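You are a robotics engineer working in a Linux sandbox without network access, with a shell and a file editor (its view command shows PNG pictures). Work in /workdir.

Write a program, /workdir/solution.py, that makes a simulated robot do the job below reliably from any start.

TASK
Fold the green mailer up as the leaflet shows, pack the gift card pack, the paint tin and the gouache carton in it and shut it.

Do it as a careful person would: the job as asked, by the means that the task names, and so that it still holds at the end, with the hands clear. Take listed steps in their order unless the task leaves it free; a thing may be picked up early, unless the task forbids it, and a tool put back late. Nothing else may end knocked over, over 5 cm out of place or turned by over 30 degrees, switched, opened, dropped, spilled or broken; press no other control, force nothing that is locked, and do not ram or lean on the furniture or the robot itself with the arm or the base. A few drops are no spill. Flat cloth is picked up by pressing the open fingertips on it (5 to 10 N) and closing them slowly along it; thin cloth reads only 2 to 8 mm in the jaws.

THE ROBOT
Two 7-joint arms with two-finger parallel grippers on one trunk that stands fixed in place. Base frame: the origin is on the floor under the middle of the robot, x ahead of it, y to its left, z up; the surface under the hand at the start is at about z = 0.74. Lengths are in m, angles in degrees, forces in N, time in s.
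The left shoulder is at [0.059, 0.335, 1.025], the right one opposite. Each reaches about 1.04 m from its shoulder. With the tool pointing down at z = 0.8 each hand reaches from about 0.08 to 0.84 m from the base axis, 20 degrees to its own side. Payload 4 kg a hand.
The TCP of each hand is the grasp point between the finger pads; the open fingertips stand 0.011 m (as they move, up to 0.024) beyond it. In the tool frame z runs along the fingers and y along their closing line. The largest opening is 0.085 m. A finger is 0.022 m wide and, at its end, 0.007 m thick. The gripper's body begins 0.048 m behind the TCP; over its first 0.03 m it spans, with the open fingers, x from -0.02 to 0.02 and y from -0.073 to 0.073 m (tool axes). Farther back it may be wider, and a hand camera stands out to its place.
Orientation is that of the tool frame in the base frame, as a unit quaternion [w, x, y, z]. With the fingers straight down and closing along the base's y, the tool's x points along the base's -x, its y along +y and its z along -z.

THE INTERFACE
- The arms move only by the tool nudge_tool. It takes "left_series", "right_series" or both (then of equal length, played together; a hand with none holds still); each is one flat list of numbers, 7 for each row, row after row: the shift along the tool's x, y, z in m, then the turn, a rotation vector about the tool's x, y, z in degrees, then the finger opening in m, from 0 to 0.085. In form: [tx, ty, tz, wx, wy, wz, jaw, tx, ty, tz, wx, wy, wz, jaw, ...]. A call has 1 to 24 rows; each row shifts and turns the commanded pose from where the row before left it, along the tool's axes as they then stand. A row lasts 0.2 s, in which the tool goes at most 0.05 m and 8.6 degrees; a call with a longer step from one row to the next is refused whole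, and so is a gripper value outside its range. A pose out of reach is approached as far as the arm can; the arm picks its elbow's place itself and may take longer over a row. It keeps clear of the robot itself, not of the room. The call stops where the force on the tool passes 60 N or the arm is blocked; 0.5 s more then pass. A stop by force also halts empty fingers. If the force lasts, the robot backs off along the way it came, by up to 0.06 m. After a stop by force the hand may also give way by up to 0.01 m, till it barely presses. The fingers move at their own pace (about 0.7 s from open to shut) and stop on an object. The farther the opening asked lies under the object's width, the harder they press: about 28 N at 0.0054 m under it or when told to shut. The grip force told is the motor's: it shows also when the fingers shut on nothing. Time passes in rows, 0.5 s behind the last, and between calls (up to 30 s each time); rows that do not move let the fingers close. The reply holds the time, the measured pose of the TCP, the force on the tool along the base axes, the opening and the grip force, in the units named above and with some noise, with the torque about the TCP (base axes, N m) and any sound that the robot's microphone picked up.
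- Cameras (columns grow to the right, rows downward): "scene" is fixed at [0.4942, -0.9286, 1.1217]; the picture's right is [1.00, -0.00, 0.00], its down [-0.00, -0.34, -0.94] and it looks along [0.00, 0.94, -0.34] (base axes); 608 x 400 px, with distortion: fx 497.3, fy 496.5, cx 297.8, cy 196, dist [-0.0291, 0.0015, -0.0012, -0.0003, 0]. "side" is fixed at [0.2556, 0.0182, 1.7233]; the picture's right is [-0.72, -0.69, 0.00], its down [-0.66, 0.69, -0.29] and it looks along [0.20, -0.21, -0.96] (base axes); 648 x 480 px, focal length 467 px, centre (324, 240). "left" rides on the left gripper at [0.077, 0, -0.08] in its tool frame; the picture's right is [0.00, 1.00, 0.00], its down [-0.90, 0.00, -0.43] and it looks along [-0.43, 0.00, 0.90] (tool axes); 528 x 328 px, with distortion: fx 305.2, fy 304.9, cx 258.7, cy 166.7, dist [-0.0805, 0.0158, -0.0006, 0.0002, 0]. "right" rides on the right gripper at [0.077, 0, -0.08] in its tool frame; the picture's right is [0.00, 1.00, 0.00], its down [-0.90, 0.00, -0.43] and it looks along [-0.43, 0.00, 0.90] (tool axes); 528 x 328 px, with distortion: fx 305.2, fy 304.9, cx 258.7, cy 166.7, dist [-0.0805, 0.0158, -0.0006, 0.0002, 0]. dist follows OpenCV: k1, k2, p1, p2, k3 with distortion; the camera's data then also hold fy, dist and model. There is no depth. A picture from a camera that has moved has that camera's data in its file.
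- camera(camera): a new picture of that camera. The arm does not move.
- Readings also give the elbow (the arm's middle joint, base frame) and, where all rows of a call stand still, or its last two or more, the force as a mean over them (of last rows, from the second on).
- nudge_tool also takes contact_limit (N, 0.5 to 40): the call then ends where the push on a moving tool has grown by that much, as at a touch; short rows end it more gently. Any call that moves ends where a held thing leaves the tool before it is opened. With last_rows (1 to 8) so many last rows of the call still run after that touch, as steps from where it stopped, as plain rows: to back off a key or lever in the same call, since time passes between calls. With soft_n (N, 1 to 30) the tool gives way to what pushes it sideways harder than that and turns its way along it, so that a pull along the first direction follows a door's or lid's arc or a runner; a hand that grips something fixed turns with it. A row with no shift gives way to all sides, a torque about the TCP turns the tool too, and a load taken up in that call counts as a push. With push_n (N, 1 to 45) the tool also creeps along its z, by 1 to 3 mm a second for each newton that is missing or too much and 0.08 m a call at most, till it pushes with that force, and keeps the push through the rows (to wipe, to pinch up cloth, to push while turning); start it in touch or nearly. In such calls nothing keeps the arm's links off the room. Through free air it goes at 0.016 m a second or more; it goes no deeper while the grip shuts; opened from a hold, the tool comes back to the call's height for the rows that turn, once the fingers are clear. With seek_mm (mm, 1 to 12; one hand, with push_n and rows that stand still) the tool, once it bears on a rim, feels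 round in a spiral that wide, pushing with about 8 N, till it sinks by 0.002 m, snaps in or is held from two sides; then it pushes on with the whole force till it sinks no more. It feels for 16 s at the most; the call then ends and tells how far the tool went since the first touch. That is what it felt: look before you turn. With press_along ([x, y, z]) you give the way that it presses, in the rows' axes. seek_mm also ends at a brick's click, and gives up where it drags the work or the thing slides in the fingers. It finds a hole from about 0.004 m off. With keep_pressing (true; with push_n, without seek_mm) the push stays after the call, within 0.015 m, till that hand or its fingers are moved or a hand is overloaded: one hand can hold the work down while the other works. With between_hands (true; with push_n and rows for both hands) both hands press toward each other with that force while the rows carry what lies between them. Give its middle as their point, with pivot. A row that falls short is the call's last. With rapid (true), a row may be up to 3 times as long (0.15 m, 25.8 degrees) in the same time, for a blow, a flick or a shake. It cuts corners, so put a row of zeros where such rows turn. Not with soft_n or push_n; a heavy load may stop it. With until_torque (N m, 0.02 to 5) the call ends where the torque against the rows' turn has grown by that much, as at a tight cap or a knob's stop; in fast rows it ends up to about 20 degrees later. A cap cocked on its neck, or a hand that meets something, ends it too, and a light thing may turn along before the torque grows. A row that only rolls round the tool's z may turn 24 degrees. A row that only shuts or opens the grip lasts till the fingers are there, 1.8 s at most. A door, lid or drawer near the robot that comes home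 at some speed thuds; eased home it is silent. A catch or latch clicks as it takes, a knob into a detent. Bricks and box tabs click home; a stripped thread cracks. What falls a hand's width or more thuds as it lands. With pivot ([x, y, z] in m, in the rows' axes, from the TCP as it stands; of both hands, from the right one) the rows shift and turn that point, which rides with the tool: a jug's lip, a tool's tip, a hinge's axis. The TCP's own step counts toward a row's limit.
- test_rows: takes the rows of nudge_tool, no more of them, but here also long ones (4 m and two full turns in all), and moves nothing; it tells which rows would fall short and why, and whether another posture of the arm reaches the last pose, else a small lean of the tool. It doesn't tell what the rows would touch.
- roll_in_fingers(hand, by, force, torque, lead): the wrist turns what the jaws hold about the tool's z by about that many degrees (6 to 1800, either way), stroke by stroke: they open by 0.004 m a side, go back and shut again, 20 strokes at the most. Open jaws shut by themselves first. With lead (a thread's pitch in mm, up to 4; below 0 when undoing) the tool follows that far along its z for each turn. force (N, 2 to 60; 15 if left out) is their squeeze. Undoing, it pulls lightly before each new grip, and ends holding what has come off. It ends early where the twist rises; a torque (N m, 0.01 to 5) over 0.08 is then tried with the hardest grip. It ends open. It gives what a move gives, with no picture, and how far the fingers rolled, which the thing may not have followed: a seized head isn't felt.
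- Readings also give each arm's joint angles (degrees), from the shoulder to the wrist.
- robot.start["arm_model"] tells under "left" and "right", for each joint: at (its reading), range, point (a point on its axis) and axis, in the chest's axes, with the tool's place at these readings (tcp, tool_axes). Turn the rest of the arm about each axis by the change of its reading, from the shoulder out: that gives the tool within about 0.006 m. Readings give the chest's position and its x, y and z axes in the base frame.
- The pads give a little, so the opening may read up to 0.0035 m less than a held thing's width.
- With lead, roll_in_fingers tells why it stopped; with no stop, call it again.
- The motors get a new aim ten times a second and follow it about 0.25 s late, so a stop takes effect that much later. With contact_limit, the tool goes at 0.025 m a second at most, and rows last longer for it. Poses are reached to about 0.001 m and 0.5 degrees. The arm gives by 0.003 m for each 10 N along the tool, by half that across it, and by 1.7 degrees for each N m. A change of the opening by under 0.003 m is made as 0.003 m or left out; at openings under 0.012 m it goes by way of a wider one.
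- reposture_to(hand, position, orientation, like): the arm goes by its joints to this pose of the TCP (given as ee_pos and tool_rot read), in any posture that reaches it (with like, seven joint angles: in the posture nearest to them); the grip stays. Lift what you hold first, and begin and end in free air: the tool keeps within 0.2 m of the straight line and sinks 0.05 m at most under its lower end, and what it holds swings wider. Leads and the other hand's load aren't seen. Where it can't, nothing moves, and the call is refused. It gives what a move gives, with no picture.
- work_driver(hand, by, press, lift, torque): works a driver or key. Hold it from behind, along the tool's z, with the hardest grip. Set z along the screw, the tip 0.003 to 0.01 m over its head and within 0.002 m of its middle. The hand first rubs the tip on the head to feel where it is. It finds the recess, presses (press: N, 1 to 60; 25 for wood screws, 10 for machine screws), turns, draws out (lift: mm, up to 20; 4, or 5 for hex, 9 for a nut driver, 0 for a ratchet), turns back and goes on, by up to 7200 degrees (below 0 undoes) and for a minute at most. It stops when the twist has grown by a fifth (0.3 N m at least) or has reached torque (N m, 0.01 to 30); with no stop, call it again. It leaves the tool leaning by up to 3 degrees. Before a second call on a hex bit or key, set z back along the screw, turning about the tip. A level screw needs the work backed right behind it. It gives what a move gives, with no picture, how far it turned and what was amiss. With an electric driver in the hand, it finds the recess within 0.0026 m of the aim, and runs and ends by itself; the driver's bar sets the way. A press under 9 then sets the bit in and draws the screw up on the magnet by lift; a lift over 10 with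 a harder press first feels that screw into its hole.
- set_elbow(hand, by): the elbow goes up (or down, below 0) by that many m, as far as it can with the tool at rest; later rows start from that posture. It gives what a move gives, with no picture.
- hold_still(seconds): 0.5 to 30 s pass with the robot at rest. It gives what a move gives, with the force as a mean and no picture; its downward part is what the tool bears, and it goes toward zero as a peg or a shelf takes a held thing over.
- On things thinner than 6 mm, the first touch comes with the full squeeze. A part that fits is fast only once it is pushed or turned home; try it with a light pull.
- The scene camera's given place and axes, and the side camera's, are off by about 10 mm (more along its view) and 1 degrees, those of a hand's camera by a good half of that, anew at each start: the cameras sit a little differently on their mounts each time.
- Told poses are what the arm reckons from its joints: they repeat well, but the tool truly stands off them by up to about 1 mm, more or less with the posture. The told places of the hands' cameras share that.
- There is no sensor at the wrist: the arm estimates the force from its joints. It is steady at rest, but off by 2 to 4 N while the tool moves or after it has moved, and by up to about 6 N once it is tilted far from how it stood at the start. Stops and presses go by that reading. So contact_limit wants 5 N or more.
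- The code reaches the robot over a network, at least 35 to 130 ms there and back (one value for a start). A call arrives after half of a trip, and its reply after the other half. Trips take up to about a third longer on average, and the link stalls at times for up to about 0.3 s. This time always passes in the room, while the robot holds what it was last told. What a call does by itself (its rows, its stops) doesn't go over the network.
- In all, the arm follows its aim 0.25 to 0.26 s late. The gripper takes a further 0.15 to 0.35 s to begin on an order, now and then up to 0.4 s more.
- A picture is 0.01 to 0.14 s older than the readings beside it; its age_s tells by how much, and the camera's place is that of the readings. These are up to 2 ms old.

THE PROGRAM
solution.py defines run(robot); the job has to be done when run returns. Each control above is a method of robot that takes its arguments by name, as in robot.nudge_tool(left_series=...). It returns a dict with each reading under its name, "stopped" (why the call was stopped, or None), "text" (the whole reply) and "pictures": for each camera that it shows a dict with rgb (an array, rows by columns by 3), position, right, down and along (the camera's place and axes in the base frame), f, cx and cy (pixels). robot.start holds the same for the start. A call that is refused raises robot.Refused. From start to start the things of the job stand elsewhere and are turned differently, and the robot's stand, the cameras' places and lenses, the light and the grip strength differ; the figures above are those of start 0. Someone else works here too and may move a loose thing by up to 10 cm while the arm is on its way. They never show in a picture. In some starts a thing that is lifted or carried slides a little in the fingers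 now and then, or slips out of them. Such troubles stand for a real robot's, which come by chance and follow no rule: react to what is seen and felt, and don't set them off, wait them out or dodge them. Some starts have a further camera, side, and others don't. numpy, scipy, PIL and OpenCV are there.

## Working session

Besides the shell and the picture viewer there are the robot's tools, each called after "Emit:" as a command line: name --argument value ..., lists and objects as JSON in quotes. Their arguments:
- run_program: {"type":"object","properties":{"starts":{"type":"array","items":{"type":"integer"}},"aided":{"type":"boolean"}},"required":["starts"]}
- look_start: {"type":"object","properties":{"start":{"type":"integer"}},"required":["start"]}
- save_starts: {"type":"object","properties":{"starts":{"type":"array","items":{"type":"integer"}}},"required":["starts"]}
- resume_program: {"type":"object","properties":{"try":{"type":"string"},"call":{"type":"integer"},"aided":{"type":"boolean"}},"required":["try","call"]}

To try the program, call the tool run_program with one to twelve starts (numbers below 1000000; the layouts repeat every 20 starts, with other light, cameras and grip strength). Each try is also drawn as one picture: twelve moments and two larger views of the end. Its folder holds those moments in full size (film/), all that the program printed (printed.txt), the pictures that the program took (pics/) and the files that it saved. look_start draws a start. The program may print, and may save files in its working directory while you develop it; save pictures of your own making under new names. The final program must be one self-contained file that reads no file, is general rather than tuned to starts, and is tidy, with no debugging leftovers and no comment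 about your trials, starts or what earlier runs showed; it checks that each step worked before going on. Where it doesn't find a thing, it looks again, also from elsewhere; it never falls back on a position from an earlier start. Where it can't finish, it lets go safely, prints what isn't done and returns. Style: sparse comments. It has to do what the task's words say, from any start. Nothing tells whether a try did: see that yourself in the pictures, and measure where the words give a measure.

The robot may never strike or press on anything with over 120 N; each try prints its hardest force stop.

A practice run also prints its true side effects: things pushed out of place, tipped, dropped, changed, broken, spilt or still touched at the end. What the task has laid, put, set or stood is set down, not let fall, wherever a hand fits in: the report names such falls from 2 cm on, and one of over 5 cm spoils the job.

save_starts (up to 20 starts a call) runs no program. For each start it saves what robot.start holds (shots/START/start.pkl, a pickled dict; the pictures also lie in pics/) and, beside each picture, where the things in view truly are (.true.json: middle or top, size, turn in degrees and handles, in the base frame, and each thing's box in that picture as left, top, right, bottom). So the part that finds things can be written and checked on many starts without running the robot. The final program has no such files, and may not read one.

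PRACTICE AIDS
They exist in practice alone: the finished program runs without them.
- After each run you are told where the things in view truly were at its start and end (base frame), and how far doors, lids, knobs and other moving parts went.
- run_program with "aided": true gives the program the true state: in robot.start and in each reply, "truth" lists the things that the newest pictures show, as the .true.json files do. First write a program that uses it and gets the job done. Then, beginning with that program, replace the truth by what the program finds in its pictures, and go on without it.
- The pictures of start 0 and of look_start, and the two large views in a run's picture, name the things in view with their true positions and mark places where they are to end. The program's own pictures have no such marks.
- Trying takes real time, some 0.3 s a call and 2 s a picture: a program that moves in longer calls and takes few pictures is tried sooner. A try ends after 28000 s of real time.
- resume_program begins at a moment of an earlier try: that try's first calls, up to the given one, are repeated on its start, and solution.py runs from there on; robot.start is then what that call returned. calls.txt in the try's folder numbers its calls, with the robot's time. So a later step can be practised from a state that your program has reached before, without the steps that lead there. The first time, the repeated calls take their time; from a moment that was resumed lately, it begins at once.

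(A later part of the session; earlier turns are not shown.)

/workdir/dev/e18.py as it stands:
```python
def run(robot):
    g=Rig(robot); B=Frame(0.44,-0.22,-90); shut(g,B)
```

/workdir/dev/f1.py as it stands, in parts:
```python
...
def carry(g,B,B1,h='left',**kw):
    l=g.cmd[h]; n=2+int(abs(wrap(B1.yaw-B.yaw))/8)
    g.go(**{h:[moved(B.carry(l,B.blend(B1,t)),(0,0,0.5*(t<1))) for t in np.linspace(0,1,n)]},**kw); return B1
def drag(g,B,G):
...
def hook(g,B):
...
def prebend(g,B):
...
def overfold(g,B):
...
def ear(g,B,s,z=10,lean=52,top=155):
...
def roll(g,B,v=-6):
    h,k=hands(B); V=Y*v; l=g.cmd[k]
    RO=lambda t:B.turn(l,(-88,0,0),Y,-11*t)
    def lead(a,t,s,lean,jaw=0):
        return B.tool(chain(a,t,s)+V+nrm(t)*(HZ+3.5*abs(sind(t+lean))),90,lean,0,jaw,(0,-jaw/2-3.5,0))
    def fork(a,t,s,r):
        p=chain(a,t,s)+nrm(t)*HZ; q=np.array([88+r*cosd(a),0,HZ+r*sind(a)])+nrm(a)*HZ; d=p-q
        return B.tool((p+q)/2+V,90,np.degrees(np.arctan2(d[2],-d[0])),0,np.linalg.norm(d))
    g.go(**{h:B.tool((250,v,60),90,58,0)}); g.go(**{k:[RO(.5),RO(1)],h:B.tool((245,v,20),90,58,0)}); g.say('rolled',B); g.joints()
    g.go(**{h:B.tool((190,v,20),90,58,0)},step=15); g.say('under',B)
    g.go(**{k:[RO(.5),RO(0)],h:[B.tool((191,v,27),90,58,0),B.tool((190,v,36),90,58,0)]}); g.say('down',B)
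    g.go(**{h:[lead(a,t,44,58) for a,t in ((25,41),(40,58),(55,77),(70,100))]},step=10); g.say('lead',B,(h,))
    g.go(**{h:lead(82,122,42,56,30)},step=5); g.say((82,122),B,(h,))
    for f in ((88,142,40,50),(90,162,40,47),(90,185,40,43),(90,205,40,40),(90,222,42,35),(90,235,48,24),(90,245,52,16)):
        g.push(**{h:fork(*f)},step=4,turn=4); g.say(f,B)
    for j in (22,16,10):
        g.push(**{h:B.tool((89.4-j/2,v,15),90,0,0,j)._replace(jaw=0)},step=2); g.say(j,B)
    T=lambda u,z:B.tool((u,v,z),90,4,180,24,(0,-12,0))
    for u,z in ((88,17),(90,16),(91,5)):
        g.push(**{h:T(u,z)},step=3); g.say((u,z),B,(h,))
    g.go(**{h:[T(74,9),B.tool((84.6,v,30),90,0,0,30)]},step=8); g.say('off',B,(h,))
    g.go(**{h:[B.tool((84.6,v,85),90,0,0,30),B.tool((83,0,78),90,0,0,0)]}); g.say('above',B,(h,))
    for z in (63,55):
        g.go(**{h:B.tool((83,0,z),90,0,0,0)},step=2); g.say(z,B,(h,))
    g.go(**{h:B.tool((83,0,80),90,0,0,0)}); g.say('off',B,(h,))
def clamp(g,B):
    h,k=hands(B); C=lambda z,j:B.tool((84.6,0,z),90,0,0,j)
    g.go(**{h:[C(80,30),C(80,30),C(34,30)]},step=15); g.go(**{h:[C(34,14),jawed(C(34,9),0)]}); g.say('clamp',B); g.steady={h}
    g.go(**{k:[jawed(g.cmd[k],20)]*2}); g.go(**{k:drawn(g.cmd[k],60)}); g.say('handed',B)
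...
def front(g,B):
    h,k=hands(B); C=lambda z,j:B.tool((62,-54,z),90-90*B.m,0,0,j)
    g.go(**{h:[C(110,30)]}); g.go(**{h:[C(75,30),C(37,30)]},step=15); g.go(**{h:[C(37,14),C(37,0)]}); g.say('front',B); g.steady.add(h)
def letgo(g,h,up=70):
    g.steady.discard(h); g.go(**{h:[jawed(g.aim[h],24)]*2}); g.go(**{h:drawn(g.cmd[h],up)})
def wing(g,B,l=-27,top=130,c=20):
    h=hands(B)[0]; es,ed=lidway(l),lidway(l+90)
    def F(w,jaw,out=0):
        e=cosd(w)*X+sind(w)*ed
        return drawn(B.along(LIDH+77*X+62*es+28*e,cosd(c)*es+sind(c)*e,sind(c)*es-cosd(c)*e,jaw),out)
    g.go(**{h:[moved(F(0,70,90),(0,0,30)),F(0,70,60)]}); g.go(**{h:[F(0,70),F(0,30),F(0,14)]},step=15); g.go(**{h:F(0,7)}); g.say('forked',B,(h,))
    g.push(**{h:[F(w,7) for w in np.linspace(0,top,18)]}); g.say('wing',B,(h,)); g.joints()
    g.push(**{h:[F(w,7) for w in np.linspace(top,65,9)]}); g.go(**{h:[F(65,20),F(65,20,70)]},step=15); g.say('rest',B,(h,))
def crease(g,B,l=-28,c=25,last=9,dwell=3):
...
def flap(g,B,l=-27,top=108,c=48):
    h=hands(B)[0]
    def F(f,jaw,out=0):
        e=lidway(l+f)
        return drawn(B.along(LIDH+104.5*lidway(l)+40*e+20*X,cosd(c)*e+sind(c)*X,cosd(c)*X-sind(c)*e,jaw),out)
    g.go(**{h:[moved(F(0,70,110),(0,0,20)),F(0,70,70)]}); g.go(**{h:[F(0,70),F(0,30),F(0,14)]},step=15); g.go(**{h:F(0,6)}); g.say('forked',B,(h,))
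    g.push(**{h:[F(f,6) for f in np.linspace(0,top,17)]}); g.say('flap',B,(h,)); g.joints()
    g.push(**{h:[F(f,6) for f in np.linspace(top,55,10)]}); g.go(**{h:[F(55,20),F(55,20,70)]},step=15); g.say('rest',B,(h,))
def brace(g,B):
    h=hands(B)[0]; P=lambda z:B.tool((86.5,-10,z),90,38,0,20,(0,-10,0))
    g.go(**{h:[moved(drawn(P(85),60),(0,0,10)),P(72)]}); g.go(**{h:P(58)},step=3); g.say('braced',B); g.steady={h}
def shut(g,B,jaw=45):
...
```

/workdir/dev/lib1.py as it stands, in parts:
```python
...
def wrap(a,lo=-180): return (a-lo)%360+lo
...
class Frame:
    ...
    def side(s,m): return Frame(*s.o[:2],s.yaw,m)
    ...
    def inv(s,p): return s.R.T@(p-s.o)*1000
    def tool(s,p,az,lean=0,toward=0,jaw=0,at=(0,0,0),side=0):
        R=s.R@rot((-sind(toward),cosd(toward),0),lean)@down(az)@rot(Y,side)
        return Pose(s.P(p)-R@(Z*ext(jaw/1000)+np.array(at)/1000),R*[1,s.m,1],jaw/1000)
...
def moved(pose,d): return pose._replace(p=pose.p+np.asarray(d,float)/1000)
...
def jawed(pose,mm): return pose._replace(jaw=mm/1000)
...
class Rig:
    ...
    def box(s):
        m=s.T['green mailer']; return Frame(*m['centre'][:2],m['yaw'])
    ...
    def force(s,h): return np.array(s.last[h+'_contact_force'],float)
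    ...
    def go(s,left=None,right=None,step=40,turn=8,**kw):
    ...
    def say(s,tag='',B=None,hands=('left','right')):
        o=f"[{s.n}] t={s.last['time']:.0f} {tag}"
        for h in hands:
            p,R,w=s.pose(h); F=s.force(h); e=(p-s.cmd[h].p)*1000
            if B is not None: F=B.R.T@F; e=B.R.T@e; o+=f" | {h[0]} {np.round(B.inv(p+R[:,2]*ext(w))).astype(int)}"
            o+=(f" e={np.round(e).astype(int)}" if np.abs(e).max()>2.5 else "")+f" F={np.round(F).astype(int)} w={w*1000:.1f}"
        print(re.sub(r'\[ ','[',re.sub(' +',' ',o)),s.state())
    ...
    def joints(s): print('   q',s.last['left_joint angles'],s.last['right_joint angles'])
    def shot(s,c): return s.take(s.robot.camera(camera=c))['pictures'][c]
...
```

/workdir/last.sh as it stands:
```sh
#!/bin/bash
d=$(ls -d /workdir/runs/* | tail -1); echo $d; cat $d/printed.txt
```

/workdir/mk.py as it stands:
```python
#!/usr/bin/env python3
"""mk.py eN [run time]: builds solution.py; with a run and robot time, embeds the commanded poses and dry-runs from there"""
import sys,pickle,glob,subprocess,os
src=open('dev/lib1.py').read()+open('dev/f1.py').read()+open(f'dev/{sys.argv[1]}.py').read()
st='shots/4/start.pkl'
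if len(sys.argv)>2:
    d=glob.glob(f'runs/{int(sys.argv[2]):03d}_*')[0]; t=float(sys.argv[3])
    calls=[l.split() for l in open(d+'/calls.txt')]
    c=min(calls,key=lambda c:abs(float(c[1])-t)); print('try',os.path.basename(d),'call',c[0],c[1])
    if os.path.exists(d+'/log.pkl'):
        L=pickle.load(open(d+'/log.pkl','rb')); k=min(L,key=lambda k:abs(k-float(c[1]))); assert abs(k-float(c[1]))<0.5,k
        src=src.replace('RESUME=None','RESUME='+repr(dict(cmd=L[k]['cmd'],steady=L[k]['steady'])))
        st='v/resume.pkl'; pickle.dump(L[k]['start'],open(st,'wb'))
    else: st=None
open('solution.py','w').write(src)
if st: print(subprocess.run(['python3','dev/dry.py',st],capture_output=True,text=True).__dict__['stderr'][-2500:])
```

```bash
cd /workdir; python3 - <<'E'
s=open('/workdir/dev/f1.py').read()
s=s.replace("""    for z in (63,55):
        g.go(**{h:B.tool((83,0,z),90,0,0,0)},step=2); g.say(z,B,(h,))""","""    for z in (62,55,51,48):
        g.go(**{h:B.tool((83,0,z),90,0,0,0)},step=3); g.say(z,B,(h,))
        if g.force(h)[2]>20: break""")
s+='''GOODS=(('paint tin',50,17,4,-90),('gift card pack',54,16,6,0),('gouache carton',26,19,6,0))
def pack(g,B):
    floor=2.7; dry=type(g.robot).__name__=='Fake'
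    for name,w,tall,hold,az in GOODS:
        t=g.T[name]; I=Frame(*t['centre'][:2],wrap(t['yaw'],-180)%180-180)
        T=lambda z,jaw:I.tool((0,0,z),0,jaw=w)._replace(jaw=jaw/1000)
        g.go(left=T(110,w+24)); g.go(left=T(30,w+24)); g.go(left=T(4+hold,w+24),step=10)
        g.go(left=[T(4+hold,w+4),T(4+hold,w-4),T(4+hold,w-4)]); g.say('grip '+name,I,('left',)); print('   grip force',g.last['left_grip_force'])
        P=lambda u,v,z,jaw=w-4:B.tool((u,v,z+hold),az,jaw=w)._replace(jaw=jaw/1000)
        g.go(left=[T(45,w-4),P(-190,-55,90),P(-40,-55,90),P(0,-30,90),P(0,-2,82)]); g.say('over',B,('left',)); g.joints()
        g.go(left=P(0,-2,floor+10),step=15); g.go(left=P(0,-2,floor-3),step=2,contact_limit=5); g.say('set',B,('left',))
        g.go(left=[jawed(g.cmd['left'],w+7)]*3); g.go(left=[P(0,-2,82,w+7),P(0,-30,95,w+7),P(-40,-55,100,w+7),P(-190,-55,100,w+7)]); g.say('packed',B,('left',))
        g.shot('side'); print('   ',[(k,np.round(B.inv(np.array(g.T[k]['centre']))),g.T[k]['yaw'],g.T[k]['tilt']) for k,*_ in GOODS]); floor+=tall
'''
open('/workdir/dev/f1.py','w').write(s)
open('/workdir/dev/e20.py','w').write('''def run(robot):
    g=Rig(robot); B=drag(g,g.box(),Frame(0.366,-0.21,-90))
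    if not hook(g,B): return
    prebend(g,B)
    B=carry(g,B,Frame(0.42,-0.15,-175),right=B.tool((300,110,150),90,40,0)); g.say('carried',B)
    overfold(g,B)
    B1=Frame(0.42,-0.21,-90)
    B=carry(g,B,B1,right=B1.tool((280,0,130),90,45,0)); g.say('carried',B); g.joints()
    ear(g,B,1); ear(g,B,-1); roll(g,B); clamp(g,B)
    B=carry(g,B,Frame(0.40,-0.30,-90),'right',left=moved(g.cmd['left'],(0,0,0))); M=B.side(-1)
    ear(g,M,1); ear(g,M,-1); roll(g,M)
    g.go(left=moved(g.cmd['left'],(0,60,60)))
    B=carry(g,B,Frame(0.42,-0.21,-90),'right',left=moved(g.cmd['left'],(0,90,0))); M=B.side(-1)
    front(g,M); letgo(g,'right'); wing(g,B); crease(g,B)
    letgo(g,'left'); g.go(left=M.tool((200,-20,150),90,20,0)); front(g,B)
    B=carry(g,B,Frame(0.42,-0.11,-90),'right',left=moved(g.cmd['left'],(0,110,0))); M=B.side(-1)
    wing(g,M)
    B=carry(g,B,Frame(0.44,-0.22,-90),'right'); M=B.side(-1)
    flap(g,M); crease(g,M)
    letgo(g,'right'); g.go(right=B.tool((230,-30,170),0)); pack(g,B)
    brace(g,M); shut(g,B)
''')
E
./mk.py e20
```

```text
DRY 61 roll 218 g.go(**{h:[T(74,9),B.tool((84.6,v,30),90,0,0,30)]},step=8);  {'hands 19-13': 0.01}
DRY 62 roll 219 g.go(**{h:[B.tool((84.6,v,85),90,0,0,30),B.tool((83,0,78),90 {'hands 16-9': 0.012}
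DRY 114 wing 240 g.go(**{h:[moved(F(0,70,90),(0,0,30)),F(0,70,60)]}); g.go(** {'right q6': 108.996}
```

Emit:
run_program --starts '[4]' --aided true

```text
start 4: the program ran to its end; ended at 459 s after 215 calls; force stops 0; side effects: none; picture: runs/043_start4/film.png
truly, at the start (base frame, m): green mailer middle [0.453, -0.18, 0.741], turned -98.0 degrees; gift card pack middle [0.484, 0.228, 0.752], turned -92.0 degrees; green mailer inside top [0.457, -0.181, 0.743], turned -98.0 degrees; paint tin middle [0.394, 0.227, 0.752], turned -87.0 degrees; gouache carton middle [0.567, 0.228, 0.753], turned -88.0 degrees; green mailer back wall middle [0.538, -0.192, 0.741], turned to -0.0 degrees (shut 90.0, open 0.0); green mailer left back ear middle [0.551, -0.084, 0.741], turned to 0.0 degrees (shut 90.0, open 0.0); goods tray middle [0.479, 0.228, 0.745], turned -90.0 degrees; green mailer left outer wall middle [0.469, -0.061, 0.741], turned to -0.0 degrees (shut 90.0, open 0.0); green mailer lid middle [0.621, -0.203, 0.741], turned to -0.0 degrees (shut 90.0, open 0.0); green mailer left lid wing middle [0.635, -0.104, 0.741], turned to 0.0 degrees (shut 90.0, open 0.0); green mailer left wall top middle [0.474, -0.027, 0.741], turned to 0.0 degrees (shut 90.0, open 0.0); green mailer right back ear middle [0.522, -0.299, 0.741], turned to 0.0 degrees (shut 90.0, open 0.0); green mailer front wall middle [0.369, -0.169, 0.741], turned to 0.0 degrees (shut 90.0, open 0.0); green mailer left inner wall middle [0.479, 0.007, 0.741], turned to 0.0 degrees (shut 90.0, open 0.0); green mailer left front ear middle [0.385, -0.061, 0.741], turned to -0.0 degrees (shut 90.0, open 0.0)
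truly, at the end (base frame, m): green mailer middle [0.441, -0.219, 0.741], turned -90.0 degrees; gift card pack middle [0.438, -0.219, 0.768], turned -89.0 degrees; paint tin middle [0.439, -0.218, 0.751], turned -179.0 degrees; gouache carton middle [0.438, -0.217, 0.785], turned -90.0 degrees; green mailer lid middle [0.442, -0.219, 0.802], turned to 91.5 degrees (shut 90.0, open 0.0); green mailer left wall top middle [0.441, -0.133, 0.804], turned to 93.0 degrees (shut 90.0, open 0.0); green mailer front wall middle [0.387, -0.219, 0.773], turned to 89.4 degrees (shut 90.0, open 0.0); green mailer tuck flap middle [0.39, -0.219, 0.772], turned to 88.1 degrees (shut 90.0, open 0.0); green mailer left outer wall middle [0.441, -0.13, 0.773], turned to 89.6 degrees (shut 90.0, open 0.0); green mailer left lid wing middle [0.442, -0.144, 0.779], turned to 96.5 degrees (shut 90.0, open 0.0); green mailer left inner wall middle [0.441, -0.137, 0.773], turned to 86.4 degrees (shut 90.0, open 0.0); green mailer left front ear middle [0.41, -0.134, 0.772], turned to 89.5 degrees (shut 90.0, open 0.0); green mailer left back ear middle [0.471, -0.133, 0.771], turned to 89.5 degrees (shut 90.0, open 0.0); green mailer right wall top middle [0.442, -0.304, 0.804], turned to 91.1 degrees (shut 90.0, open 0.0); green mailer right lid wing middle [0.443, -0.293, 0.779], turned to 96.1 degrees (shut 90.0, open 0.0); green mailer right front ear middle [0.411, -0.304, 0.772], turned to 89.5 degrees (shut 90.0, open 0.0)
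truly, parts that move: green mailer back wall turns from 90 (shut) to 0 (open) degrees: -0 at the start, -0 to 162 on the way, 90.9 at the end; green mailer left back ear turns from 90 (shut) to 0 (open) degrees: 0 at the start, -76.7 to 157.5 on the way, 89.5 at the end; green mailer left outer wall turns from 90 (shut) to 0 (open) degrees: -0 at the start, -0 to 90.4 on the way, 89.6 at the end; green mailer lid turns from 90 (shut) to 0 (open) degrees: -0 at the start, -59.5 to 91.5 on the way, 91.5 at the end; green mailer left lid wing turns from 90 (shut) to 0 (open) degrees: 0 at the start, 0 to 169.6 on the way, 96.5 at the end; green mailer left wall top turns from 90 (shut) to 0 (open) degrees: 0 at the start, 0 to 99.6 on the way, 93 at the end; green mailer right back ear turns from 90 (shut) to 0 (open) degrees: 0 at the start, -76.7 to 154.3 on the way, 89.5 at the end; green mailer front wall turns from 90 (shut) to 0 (open) degrees: 0 at the start, 0 to 104.9 on the way, 89.4 at the end
 l [-1 -2 89] F=[1 1 -1] w=25.5 [0.441, -0.221, 0.741] -90 0 llw=97 l=-30 rlw=96
   q [44.2, 63.8, -37.0, 43.6, 33.2, 80.0, 21.1] [9.5, 17.9, 36.7, 111.1, -12.8, 54.9, -56.6]
[187] t=404 set | l [-1 -2 43] F=[2 0 2] w=25.5 [0.441, -0.221, 0.741] -90 0 l=-30
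[189] t=408 packed | l [-190 -55 107] F=[1 0 0] w=33.1 [0.441, -0.221, 0.741] -90 0 llw=97 rlw=96
    [('paint tin', array([-0., -1., 11.]), -180.0, 0), ('gift card pack', array([ 1., -2., 28.]), -90.0, 0), ('gouache carton', array([-1., -2., 45.]), -90.0, 0)]
[192] t=414 braced | l [94 -9 58] e=[0 1 6] F=[1 0 10] w=20.7 | r [-232 -29 169] F=[0 0 0] w=0.0 [0.441, -0.221, 0.741] -90 0 llw=97 l=-30 rlw=96 tf=47
[196] t=425 35 | r [2 -11 134] F=[-1 -1 4] w=45.5 [0.441, -0.221, 0.741] -90 0 llw=97 l=35 rlw=96 tf=88
[197] t=426 (45, 105, 36, -6) | r [2 -16 112] F=[0 -1 6] w=46.0 [0.441, -0.221, 0.741] -90 0 llw=97 l=45 rlw=96 tf=101
[198] t=427 (52, 117, 36, -8) | r [2 -14 99] F=[-2 -2 5] w=46.0 [0.442, -0.221, 0.741] -90 0 llw=97 l=51 rlw=96 tf=112
[199] t=428 (58, 115, 36, -13) | r [2 -18 91] F=[1 -1 5] w=46.7 [0.442, -0.221, 0.741] -90 0 llw=97 l=57 rlw=96 tf=113
[200] t=429 (64, 110, 32, -15) | r [2 -21 86] F=[1 4 5] w=47.1 [0.442, -0.221, 0.741] -90 0 llw=97 l=61 rlw=96 tf=110
   STOP 201 stopped in row 1 (right hand): the held thing left the tool; the commanded pose is now the measured one
[202] t=431 (70, 105, 25, -11) | r [0 -25 81] F=[1 1 4] w=45.5 [0.442, -0.221, 0.741] -90 0 llw=97 l=69 rlw=96 tf=104
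[203] t=432 (75, 101, 18, -7) | r [0 -27 78] F=[0 0 3] w=45.3 [0.442, -0.221, 0.741] -90 0 llw=97 l=74 rlw=96 tf=102
[204] t=434 open | l [-93 -9 57] e=[1 1 5] F=[-1 1 9] w=20.7 | r [0 -39 73] F=[2 0 4] w=62.3 [0.442, -0.221, 0.741] -90 0 llw=97 l=78 rlw=96 tf=99
[205] t=434 85 | r [-1 -40 68] F=[-2 0 5] w=62.3 [0.442, -0.221, 0.741] -90 0 llw=97 l=85 rlw=96 tf=94
[206] t=436 90 | r [-1 -40 63] F=[0 0 6] w=62.3 [0.442, -0.221, 0.741] -90 0 llw=97 l=92 rlw=96 tf=88
[207] t=436 94 | r [-1 -38 62] e=[0 2 3] F=[1 2 10] w=63.3 [0.442, -0.221, 0.741] -90 0 llw=97 l=92 rlw=96 tf=88
[209] t=440 dwelt | r [-1 -38 62] e=[0 2 3] F=[1 2 10] w=63.3 [0.442, -0.221, 0.741] -90 0 llw=97 l=92 rlw=96 tf=88
[210] t=442 free | r [0 -39 113] F=[0 -1 1] w=62.3 [0.442, -0.221, 0.741] -90 0 llw=97 l=92 rlw=96 tf=88
[211] t=446 later | r [0 -39 113] F=[0 -1 1] w=62.1 [0.442, -0.221, 0.741] -90 0 llw=97 l=92 rlw=96 tf=88
[215] t=459 alone | r [0 -39 112] F=[-1 -1 2] w=62.1 [0.441, -0.219, 0.741] -90 0 llw=96 l=92 rlw=96 tf=88
```

```bash
cd /workdir; ./last.sh | cut -c1-220 | head -130
```

```text
/workdir/runs/043_start4
[4] t=10 down | l [-85 0 2] F=[1 0 4] w=0.0 | r [55 10 5] e=[0 0 5] F=[1 -2 11] w=0.0 [0.453, -0.18, 0.741] -98 0 
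[8] t=17 up | l [-85 -22 80] F=[0 0 0] w=0.0 | r [55 -8 40] F=[0 1 -1] w=0.0 [0.365, -0.21, 0.742] -90 0 
[12] t=27 preload | l [-63 -80 0] F=[1 -4 -1] w=70.8 | r [-55 42 5] e=[0 0 6] F=[1 -3 13] w=0.0 [0.365, -0.21, 0.741] -90 0 
[13] t=32 hooked | l [-63 -35 60] e=[-1 -3 -1] F=[1 -3 -1] w=70.8 | r [-55 44 4] e=[0 2 5] F=[1 1 12] w=0.0 [0.367, -0.21, 0.742] -90 0 fw=72 low=1 row=1
[15] t=36 pinch | l [-62 -62 36] F=[2 3 -1] w=2.8 | r [-55 44 4] e=[0 2 5] F=[1 1 12] w=0.0 [0.367, -0.21, 0.742] -90 0 fw=74 low=1
[19] t=42 pinned | l [-63 -55 37] F=[1 0 2] w=2.8 | r [45 140 7] e=[0 0 3] F=[-1 -1 7] w=0.0 [0.365, -0.21, 0.742] -90 0 
[20] t=45 top | l [-62 80 144] e=[1 -4 2] F=[3 -2 6] w=3.2 | r [46 143 7] e=[2 3 4] F=[0 2 6] w=0.0 [0.431, -0.21, 0.795] -92 96 bw=96 fw=4
   q [39.9, 56.4, -22.7, 45.2, 11.5, 86.7, 35.9] [-23.4, 64.5, -19.5, 76.3, -16.6, 72.0, 49.2]
[22] t=49 back | l [-62 -6 128] F=[2 1 0] w=3.2 | r [46 142 7] e=[1 2 4] F=[1 1 6] w=0.0 [0.392, -0.211, 0.788] -91 54 bw=52 fw=31 l=3
[24] t=53 down | l [-63 -44 36] F=[-1 -2 5] w=2.8 | r [260 149 100] F=[1 1 -2] w=0.0 [0.366, -0.21, 0.741] -90 0 bw=44 fw=104 l=3
[25] t=56 carried | l [-62 -46 36] F=[2 0 5] w=3.2 | r [-22 363 149] F=[0 0 1] w=0.0 [0.419, -0.149, 0.742] -175 0 bw=42 fw=105 l=3
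[27] t=64 148 | r [0 12 37] e=[0 3 6] F=[2 9 12] w=0.0 [0.419, -0.146, 0.741] -176 0 bw=138 fw=72 lbe=-3 l=-26 rbe=-2
[28] t=66 156 | r [0 9 32] e=[0 1 8] F=[2 5 18] w=0.0 [0.419, -0.146, 0.741] -176 0 bw=144 fw=72 lbe=-16 l=-35 rbe=-16
[29] t=69 164 | r [0 6 29] e=[0 1 10] F=[4 6 24] w=0.0 [0.419, -0.146, 0.741] -176 0 bw=149 fw=72 lbe=-29 l=-42 rbe=-29
[30] t=71 170 | r [0 4 25] e=[0 1 12] F=[3 4 26] w=0.0 [0.419, -0.146, 0.741] -176 0 bw=154 fw=72 lbe=-47 l=-49 rbe=-47
[31] t=73 175 | r [0 1 19] e=[0 -1 9] F=[2 2 22] w=0.0 [0.419, -0.146, 0.741] -176 0 bw=162 fw=72 lbe=-74 l=-59 rbe=-74
[32] t=78 dwelt | l [-63 -68 35] e=[-1 -3 0] F=[-3 -3 4] w=3.2 | r [0 1 19] e=[0 -1 9] F=[2 1 21] w=0.0 [0.419, -0.146, 0.741] -176 0 bw=162 fw=72 lbe=-77 l=-60 rbe=-77
[34] t=82 rest | l [-62 -66 35] F=[-1 -1 3] w=2.8 | r [0 86 46] F=[0 -2 1] w=0.0 [0.419, -0.149, 0.742] -175 0 fw=72 lbe=-42 l=-30 rbe=-42
[35] t=85 end | l [-62 -55 37] F=[0 -1 2] w=2.8 | r [60 279 139] F=[1 -3 0] w=0.0 [0.42, -0.149, 0.742] -175 0 lbe=-42 l=-30
[36] t=89 carried | l [-63 -54 37] F=[0 2 4] w=2.8 | r [280 -1 130] F=[-3 0 -1] w=0.0 [0.42, -0.209, 0.742] -90 0 lbe=-42 l=-30
   q [47.4, 50.9, -18.8, 77.6, 18.1, 54.9, 19.6] [-55.6, 46.9, -13.0, 86.3, -21.7, 81.6, 53.2]
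[38] t=96 155 | r [53 27 10] F=[1 -2 0] w=0.0 [0.419, -0.209, 0.742] -89 0 rbe=154
[39] t=99 dwelt | r [54 27 10] F=[0 -2 0] w=0.0 [0.419, -0.209, 0.742] -89 0 rbe=154
[40] t=101 rest | r [157 15 54] F=[-2 1 0] w=0.0 [0.419, -0.209, 0.742] -90 0 
[42] t=108 155 | r [53 -27 11] F=[-2 2 -2] w=0.0 [0.419, -0.209, 0.742] -90 0 lbe=-42 rfe=157
[43] t=110 dwelt | r [53 -27 11] F=[-2 2 -2] w=0.0 [0.419, -0.209, 0.742] -90 0 lbe=-42 rfe=156
[44] t=113 rest | r [156 -17 54] F=[-1 0 0] w=0.0 [0.419, -0.209, 0.742] -90 0 
[46] t=115 rolled | l [-70 -55 41] F=[3 1 2] w=2.8 | r [244 -7 20] F=[1 0 0] w=0.0 [0.42, -0.204, 0.75] -90 4 lbe=-42 low=3 lwt=2
   q [39.6, 45.9, -22.7, 91.1, 16.9, 37.8, 22.7] [-57.4, 65.6, -14.3, 84.8, -24.0, 77.7, 61.1]
[47] t=117 under | l [-77 -55 37] e=[-7 -1 -5] F=[-6 -1 2] w=2.8 | r [194 -6 22] e=[4 0 2] F=[7 1 2] w=0.0 [0.42, -0.193, 0.742] -90 0 lbe=-42 lwt=1 riw=14 rwt=13
[48] t=118 down | l [-67 -54 36] e=[-5 0 -1] F=[-9 -1 7] w=2.8 | r [193 -5 39] e=[3 1 3] F=[6 1 2] w=0.0 [0.42, -0.204, 0.742] -90 0 lbe=-42 lwt=1 riw=26 rwt=21
[49] t=121 lead | r [105 -7 109] F=[0 2 0] w=0.0 [0.42, -0.207, 0.742] -90 0 lwt=1 riw=20 row=66 rwt=16
[50] t=123 (82, 122) | r [84 -7 92] F=[-1 0 -2] w=29.9 [0.42, -0.208, 0.742] -90 0 lwt=1 riw=16 rwt=14
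[51] t=125 (88, 142, 40, 50) | l [-64 -54 36] F=[-2 -1 3] w=2.8 | r [73 -6 75] F=[-1 1 2] w=57.3 [0.42, -0.208, 0.741] -90 0 lwt=1 riw=25 rwt=22
[52] t=126 (90, 162, 40, 47) | l [-63 -54 36] F=[-3 -1 5] w=2.8 | r [68 -6 68] F=[2 2 1] w=57.3 [0.42, -0.208, 0.742] -90 0 lwt=1 riw=26 rwt=40
[53] t=127 (90, 185, 40, 43) | l [-62 -54 36] F=[-1 0 4] w=2.8 | r [65 -6 57] F=[-1 2 2] w=52.4 [0.42, -0.209, 0.742] -90 0 lwt=1 riw=26 rwt=63
[54] t=129 (90, 205, 40, 40) | l [-62 -54 36] F=[1 0 2] w=2.8 | r [67 -7 48] F=[-1 0 2] w=45.5 [0.42, -0.209, 0.742] -90 0 lwt=1 riw=24
[55] t=130 (90, 222, 42, 35) | l [-62 -54 36] F=[1 0 3] w=2.8 | r [69 -6 40] F=[-1 -2 3] w=39.6 [0.42, -0.209, 0.741] -90 0 lwt=1 riw=27 rwt=98
[56] t=131 (90, 235, 48, 24) | l [-62 -54 36] F=[0 0 4] w=2.8 | r [70 -6 28] F=[-1 0 3] w=36.8 [0.42, -0.209, 0.741] -90 0 lwt=1 riw=43 rwt=98
[57] t=132 (90, 245, 52, 16) | l [-62 -54 36] F=[-1 -1 2] w=2.8 | r [72 -6 20] F=[1 0 3] w=30.4 [0.42, -0.209, 0.742] -90 0 lwt=1 riw=55 rwt=98
[58] t=134 22 | l [-62 -54 36] F=[0 0 2] w=2.8 | r [76 -6 19] e=[-2 0 4] F=[-1 0 7] w=23.2 [0.42, -0.209, 0.741] -90 0 lwt=1 riw=70
[59] t=135 16 | l [-63 -54 36] F=[-2 0 3] w=2.8 | r [82 -6 19] e=[1 0 4] F=[2 0 6] w=9.2 [0.42, -0.208, 0.742] -90 0 lwt=1 riw=109 rwt=71
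[60] t=136 10 | l [-63 -54 36] F=[-2 0 4] w=2.8 | r [82 -6 19] e=[-2 0 4] F=[-3 0 7] w=9.2 [0.42, -0.208, 0.742] -90 0 lwt=1 riw=108 rwt=72
[61] t=138 (88, 17) | r [96 -8 19] e=[-4 -2 1] F=[-8 0 1] w=25.5 [0.419, -0.213, 0.742] -91 0 lwt=1 riw=101 rwt=79
[62] t=139 (90, 16) | r [96 -7 18] e=[-5 -1 1] F=[-9 -1 2] w=25.5 [0.419, -0.214, 0.742] -91 0 lwt=1 riw=101 rwt=80
   NOTE 63 ['heard: click, click']
[63] t=140 (91, 5) | r [97 -6 9] e=[-5 0 3] F=[-9 0 6] w=26.0 [0.419, -0.214, 0.741] -91 0 lwt=1 riw=100 rwt=80
[64] t=142 off | r [83 -6 31] F=[0 -1 1] w=30.4 [0.42, -0.209, 0.742] -90 0 lwt=1 riw=99 rwt=80
[65] t=144 above | r [82 -1 79] F=[-1 0 0] w=0.0 [0.42, -0.209, 0.742] -90 0 l=-30 riw=99 rwt=80
[66] t=145 62 | r [82 0 66] e=[-1 0 4] F=[-3 -1 10] w=0.0 [0.42, -0.209, 0.742] -90 0 l=-30 riw=99 rwt=80
[67] t=146 55 | r [81 0 65] e=[-2 0 10] F=[-2 -5 23] w=0.0 [0.42, -0.209, 0.742] -90 0 l=-30
[68] t=147 off | r [82 -1 81] F=[0 0 1] w=0.0 [0.42, -0.209, 0.742] -90 0 lwt=1 l=-30
[70] t=150 clamp | l [-62 -54 36] F=[1 0 1] w=2.8 | r [83 -1 34] F=[-1 -1 0] w=9.7 [0.42, -0.209, 0.742] -90 0 lwt=1
[72] t=154 handed | l [-63 -54 97] F=[0 1 1] w=20.0 | r [83 -1 34] F=[-2 0 -1] w=9.7 [0.42, -0.209, 0.742] -90 0 l=-30
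[75] t=165 155 | l [54 28 9] F=[-1 0 -2] w=0.0 [0.4, -0.299, 0.742] -90 0 lbe=157 lwt=1
[76] t=168 dwelt | l [54 28 9] F=[-2 0 -2] w=0.0 [0.4, -0.299, 0.742] -90 0 lbe=158 lwt=1
[77] t=170 rest | l [158 16 53] F=[-3 2 -3] w=0.0 [0.399, -0.299, 0.742] -90 0 lwt=1
[79] t=178 155 | l [54 -27 9] F=[-2 3 -2] w=0.0 [0.399, -0.299, 0.742] -90 0 lfe=156 lwt=1
[80] t=181 dwelt | l [54 -27 9] F=[-2 2 -2] w=0.0 [0.399, -0.299, 0.742] -90 0 lfe=156 lwt=1
[81] t=183 rest | l [157 -16 52] F=[-3 2 -2] w=0.0 [0.399, -0.299, 0.742] -90 0 lwt=1
[83] t=186 rolled | l [246 -6 19] F=[-2 3 -2] w=0.0 | r [-90 -1 35] F=[-2 0 -1] w=9.7 [0.4, -0.3, 0.758] -90 11 lwt=1 l=-30
   q [-22.9, 82.1, -59.5, 122.2, -6.7, -8.8, 11.8] [-21.5, 31.6, -1.7, 121.7, -18.2, 31.9, 35.6]
[84] t=187 under | l [190 -5 19] F=[-2 2 -3] w=0.0 | r [-90 -1 35] F=[-1 0 1] w=9.7 [0.399, -0.301, 0.758] -90 11 lwt=1
[85] t=188 down | l [190 -6 35] F=[-1 2 -3] w=0.0 | r [-84 -1 35] F=[-2 0 0] w=9.7 [0.399, -0.299, 0.743] -90 1 liw=7 low=18 lwt=8
[86] t=191 lead | l [108 -6 108] F=[-1 2 -3] w=0.0 [0.399, -0.299, 0.743] -90 1 liw=6 llw=1 low=76 lwt=7
[87] t=193 (82, 122) | l [84 -6 92] F=[0 2 -1] w=29.9 [0.399, -0.3, 0.742] -90 0 liw=10 llw=1 lwt=11
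[88] t=195 (88, 142, 40, 50) | l [74 -6 74] F=[-1 2 0] w=57.3 | r [-84 -1 35] F=[-1 1 0] w=9.7 [0.399, -0.3, 0.742] -90 0 liw=14 llw=1 lwt=33
[89] t=197 (90, 162, 40, 47) | l [68 -6 67] F=[-1 0 -1] w=57.3 | r [-84 -1 35] F=[-1 -1 1] w=9.7 [0.399, -0.3, 0.742] -90 0 liw=12 llw=1 lwt=54
[90] t=198 (90, 185, 40, 43) | l [67 -6 56] F=[1 3 1] w=49.9 | r [-84 -1 35] F=[-1 -1 0] w=9.7 [0.399, -0.3, 0.742] -90 0 liw=11 llw=1 lwt=77
[91] t=199 (90, 205, 40, 40) | l [68 -6 48] F=[1 0 2] w=44.4 | r [-84 -1 35] F=[-1 0 0] w=9.7 [0.399, -0.3, 0.742] -90 0 liw=11
[92] t=201 (90, 222, 42, 35) | l [70 -6 40] F=[2 0 5] w=40.0 | r [-84 -1 35] F=[-2 1 1] w=9.7 [0.399, -0.3, 0.742] -90 0 liw=24 lwt=100
   STOP 93 stopped in row 3 (left hand): the held thing left the tool; the commanded pose is now the measured one
[94] t=203 (90, 235, 48, 24) | l [71 -5 28] F=[-1 1 2] w=36.8 | r [-84 0 34] F=[-1 -1 2] w=9.7 [0.4, -0.3, 0.742] -90 0 liw=41 lwt=99
[95] t=205 (90, 245, 52, 16) | l [74 -6 20] F=[-1 1 3] w=31.3 | r [-85 1 34] F=[0 0 5] w=9.7 [0.4, -0.301, 0.742] -90 0 liw=53 lwt=99
[96] t=206 22 | l [77 -6 19] e=[-1 0 4] F=[2 0 6] w=23.9 | r [-86 1 35] F=[-2 -1 2] w=9.7 [0.401, -0.301, 0.742] -90 0 liw=65 lwt=97
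[97] t=207 16 | l [80 -5 20] e=[-1 1 5] F=[2 -2 8] w=19.6 | r [-85 1 35] F=[-1 0 1] w=9.7 [0.401, -0.301, 0.742] -90 0 lwt=82
[98] t=208 10 | l [84 -5 20] e=[-1 1 5] F=[0 0 6] w=9.2 | r [-86 1 35] F=[-2 2 1] w=9.7 [0.401, -0.301, 0.742] -90 0 liw=110 lwt=70
   NOTE 99 ['heard: click, click']
[99] t=209 (88, 17) | l [96 -7 19] e=[-4 -1 1] F=[-6 0 0] w=25.3 [0.399, -0.297, 0.742] -90 0 liw=100 lwt=81
[100] t=210 (90, 16) | l [97 -7 19] e=[-5 -1 2] F=[-8 1 0] w=25.3 [0.399, -0.297, 0.742] -90 0 liw=100 lwt=81
[101] t=211 (91, 5) | l [97 -7 11] e=[-6 -1 5] F=[-8 0 5] w=25.3 [0.399, -0.297, 0.742] -90 0 liw=99 lwt=81
[102] t=213 off | l [84 -6 30] F=[-1 1 -1] w=30.4 [0.4, -0.301, 0.742] -90 0 liw=98 lwt=81
[103] t=215 above | l [83 0 78] F=[-1 0 0] w=0.0 [0.4, -0.301, 0.742] -90 0 liw=98 llw=1 lwt=81
[104] t=216 62 | l [82 1 66] e=[-1 1 4] F=[-1 0 5] w=0.0 [0.4, -0.301, 0.741] -90 0 liw=98 llw=1 lwt=81
[105] t=218 55 | l [82 1 65] e=[-1 1 10] F=[2 -1 14] w=0.0 [0.4, -0.301, 0.742] -90 0 llw=1
[106] t=219 51 | l [81 1 65] e=[-1 1 14] F=[4 -2 19] w=0.0 [0.4, -0.301, 0.742] -90 0 llw=1
[107] t=220 48 | l [81 1 64] e=[-1 1 16] F=[5 -3 22] w=0.0 [0.4, -0.301, 0.742] -90 0 llw=1
[108] t=221 off | l [83 1 81] F=[-1 0 -1] w=0.0 [0.4, -0.301, 0.741] -90 0 llw=1
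[113] t=230 front | l [62 -53 39] F=[-1 0 1] w=2.8 | r [-85 1 35] F=[-1 1 0] w=9.7 [0.421, -0.211, 0.742] -90 0 
[118] t=240 forked | r [105 82 120] F=[-1 0 -2] w=7.1 [0.421, -0.211, 0.742] -90 0 l=-27
[119] t=244 wing | r [59 64 130] F=[0 1 -1] w=6.9 [0.422, -0.21, 0.742] -89 0 l=-29 rlw=123
   q [55.4, 49.2, -3.4, 77.7, 3.2, 53.4, 30.2] [32.7, 37.8, 28.5, 89.0, -6.0, 70.1, -41.7]
[121] t=250 rest | r [100 71 199] F=[-2 1 0] w=19.6 [0.421, -0.211, 0.742] -90 0 llw=1 rlw=62
[124] t=259 120 | r [64 67 117] F=[0 1 -1] w=38.4 [0.422, -0.21, 0.742] -89 0 l=-29 rlw=116
[125] t=260 150 | r [49 72 114] F=[0 -1 -1] w=22.1 [0.422, -0.21, 0.742] -89 0 l=-28 rlw=147
[126] t=262 175 | r [49 77 111] F=[0 2 -2] w=8.7 [0.421, -0.211, 0.742] -90 0 l=-28 rlw=169
   q [55.4, 49.2, -3.4, 77.6, 3.3, 53.5, 30.3] [-35.0, 63.1, -18.6, 82.1, -36.1, 83.6, 112.3]
[127] t=264 dwelt | r [49 77 111] F=[0 1 -2] w=8.7 [0.421, -0.211, 0.742] -90 0 l=-28 rlw=169
[128] t=267 rest | r [137 69 116] F=[-2 0 -2] w=36.3 [0.421, -0.211, 0.742] -90 0 rlw=96
[135] t=284 front | l [-199 -19 150] F=[2 1 0] w=0.0 | r [64 -53 36] F=[0 0 1] w=2.8 [0.421, -0.211, 0.742] -90 0 l=-30 rlw=96
[139] t=293 forked | l [105 83 121] F=[-2 0 -1] w=7.6 [0.421, -0.111, 0.742] -90 0 llw=1 l=-29
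[140] t=298 wing | l [59 63 129] F=[0 0 0] w=6.9 [0.422, -0.111, 0.742] -91 0 llw=122 l=-30
   q [52.6, 59.7, 30.9, 43.1, -21.5, 98.5, -69.1] [45.7, 30.6, 25.3, 125.2, -26.0, 29.3, -90.8]
[142] t=305 rest | l [99 71 200] F=[-1 0 0] w=19.6 [0.421, -0.111, 0.742] -90 0 llw=62 rlw=96
[146] t=315 forked | l [20 121 193] F=[-2 2 -2] w=6.0 [0.441, -0.221, 0.742] -90 0 llw=62 l=-28 rlw=96
[147] t=321 flap | l [20 63 166] e=[0 1 3] F=[-3 1 -2] w=6.4 [0.441, -0.221, 0.742] -90 0 llw=62 l=-21 rlw=96 tf=100
   q [25.6, 65.7, -36.2, 121.0, 1.9, -83.7, -63.7] [25.4, 29.2, 23.4, 127.8, -25.0, 27.1, -72.3]
[149] t=326 rest | l [72 61 234] F=[-3 2 -3] w=20.0 [0.441, -0.221, 0.742] -90 0 llw=62 l=-26 rlw=96 tf=47
[152] t=336 120 | l [63 67 117] F=[-1 2 -2] w=38.0 [0.442, -0.222, 0.742] -91 0 llw=120 l=-26 tf=47
[153] t=337 150 | l [47 72 114] F=[-1 2 -2] w=22.1 [0.442, -0.222, 0.742] -91 0 llw=148 l=-29 tf=47
[154] t=339 175 | l [47 77 111] F=[-2 2 -2] w=8.7 [0.441, -0.221, 0.742] -90 0 llw=170 l=-29 tf=47
   q [-10.5, 89.4, -77.5, 79.5, 18.4, 33.6, 48.5] [25.3, 29.2, 23.3, 127.9, -25.0, 27.1, -72.2]
[155] t=342 dwelt | l [47 77 111] F=[-2 2 -2] w=8.7 [0.441, -0.221, 0.742] -90 0 llw=170 l=-29 tf=47
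[156] t=344 rest | l [135 68 117] F=[-4 2 -2] w=36.3 [0.441, -0.221, 0.742] -90 0 llw=97 rlw=96
[164] t=359 grip paint tin | l [0 0 9] F=[1 0 1] w=49.9 [0.441, -0.221, 0.741] -90 0 l=-30 rlw=96 tf=47
   grip force 18.2
[165] t=364 over | l [0 -1 86] F=[1 0 -1] w=49.9 [0.441, -0.221, 0.741] -90 0 llw=97 l=-30 rlw=96
   q [39.8, 69.5, -58.6, 43.4, 53.4, 85.4, 103.8] [9.5, 17.9, 36.8, 111.1, -12.9, 55.0, -56.6]
[167] t=367 set | l [0 0 7] F=[1 0 1] w=49.9 [0.441, -0.221, 0.741] -90 0 
[169] t=371 packed | l [-191 -55 106] F=[0 0 0] w=57.3 [0.441, -0.221, 0.741] -90 0 llw=97 rlw=96
    [('paint tin', array([-0., -1., 11.]), -180.0, 0), ('gift card pack', array([-448.,   44.,   12.]), -92.0, 0), ('gouache carton', array([-448.,  127.,   13.]), -88.0, 0)]
[174] t=378 grip gift card pack | l [-1 1 10] F=[0 0 1] w=54.1 [0.441, -0.221, 0.741] -90 0 l=-30 rlw=96 tf=47
   grip force 17.8
[175] t=382 over | l [0 -2 88] F=[0 0 1] w=54.1 [0.441, -0.221, 0.741] -90 0 llw=97 l=-30 rlw=96
   q [43.7, 64.4, -38.9, 44.1, 35.1, 79.7, 20.0] [9.5, 17.9, 36.8, 111.1, -12.8, 55.0, -56.6]
[177] t=386 set | l [0 -2 26] F=[0 -1 2] w=54.1 [0.441, -0.221, 0.741] -90 0 
[179] t=389 packed | l [-191 -55 108] F=[1 0 0] w=61.2 [0.441, -0.221, 0.741] -90 0 llw=97 rlw=96
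    [('paint tin', array([-0., -1., 11.]), -180.0, 0), ('gift card pack', array([ 1., -2., 28.]), -90.0, 0), ('gouache carton', array([-448.,  127.,   13.]), -88.0, 0)]
[184] t=397 grip gouache carton | l [0 1 12] F=[1 0 1] w=25.5 [0.441, -0.221, 0.741] -90 0 l=-30 rlw=96 tf=47
```

View /workdir/runs/043_start4/film.png

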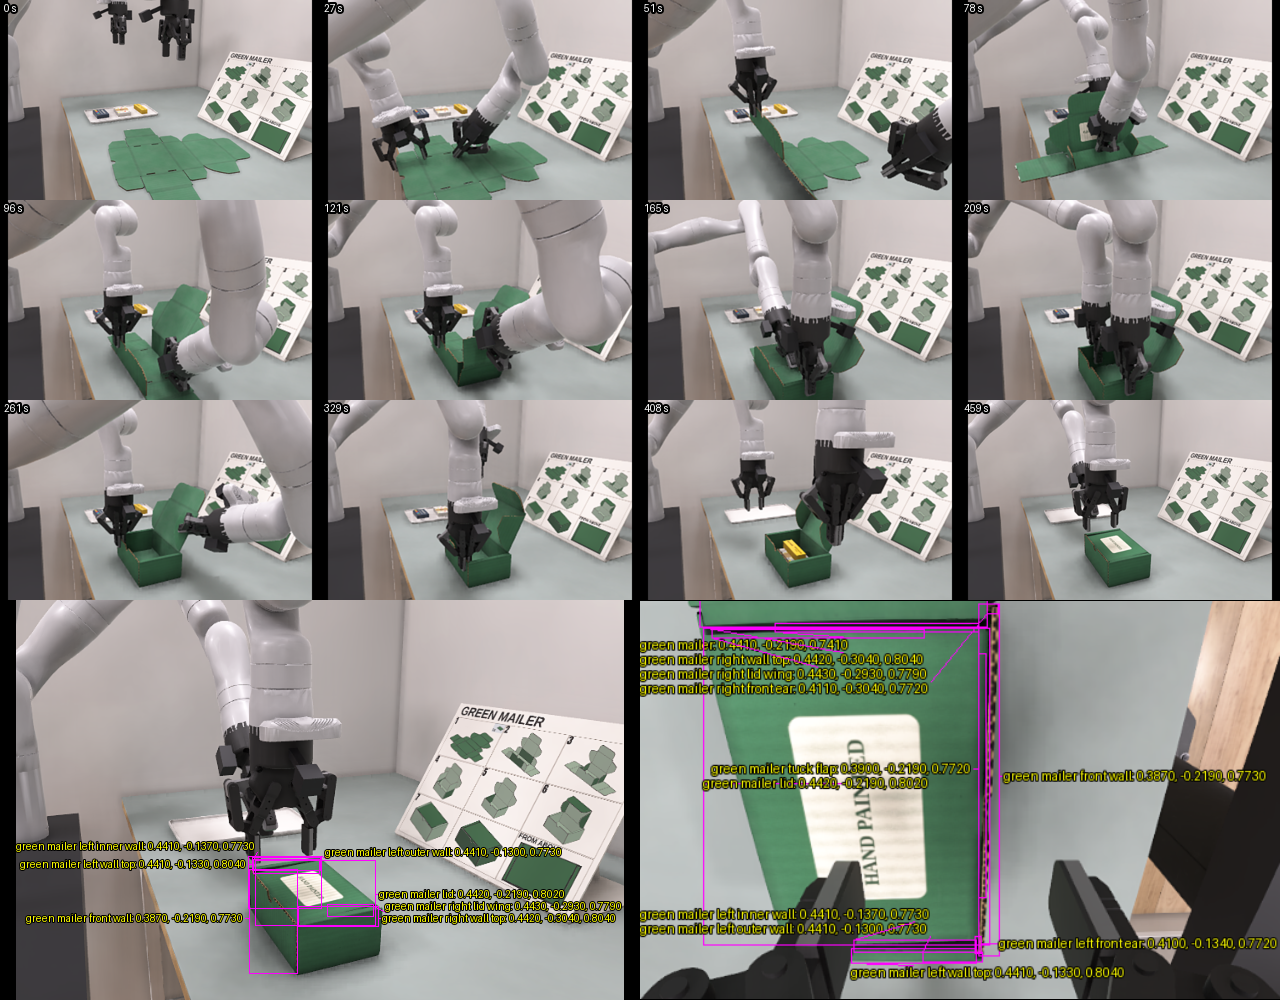

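```bash
cd /workdir; python3 - <<'E'
import cv2,numpy as np
rows=[]
for s in (0,2,5,7,11,13):
    ims=[cv2.imread(f'shots/{s}/pics/000_{c}.png') for c in ('scene','left','right')]
    rows.append(np.hstack([cv2.resize(i,(int(i.shape[1]*240/i.shape[0]),240)) for i in ims]))
cv2.imwrite('v/m.png',np.vstack(rows))
E
cat shots/0/pics/000_left.json
```

```text
{"position": [0.423, 0.2141, 1.102], "right": [0.0012, 1.0, -0.0013], "down": [0.9033, -0.0006, 0.429], "along": [0.429, -0.0018, -0.9033], "f": 305.2, "cx": 258.7, "cy": 166.7, "fy": 304.9, "dist": [-0.0805, 0.0158, -0.0006, 0.0002, 0], "model": "radial", "age_s": 0.032}
```

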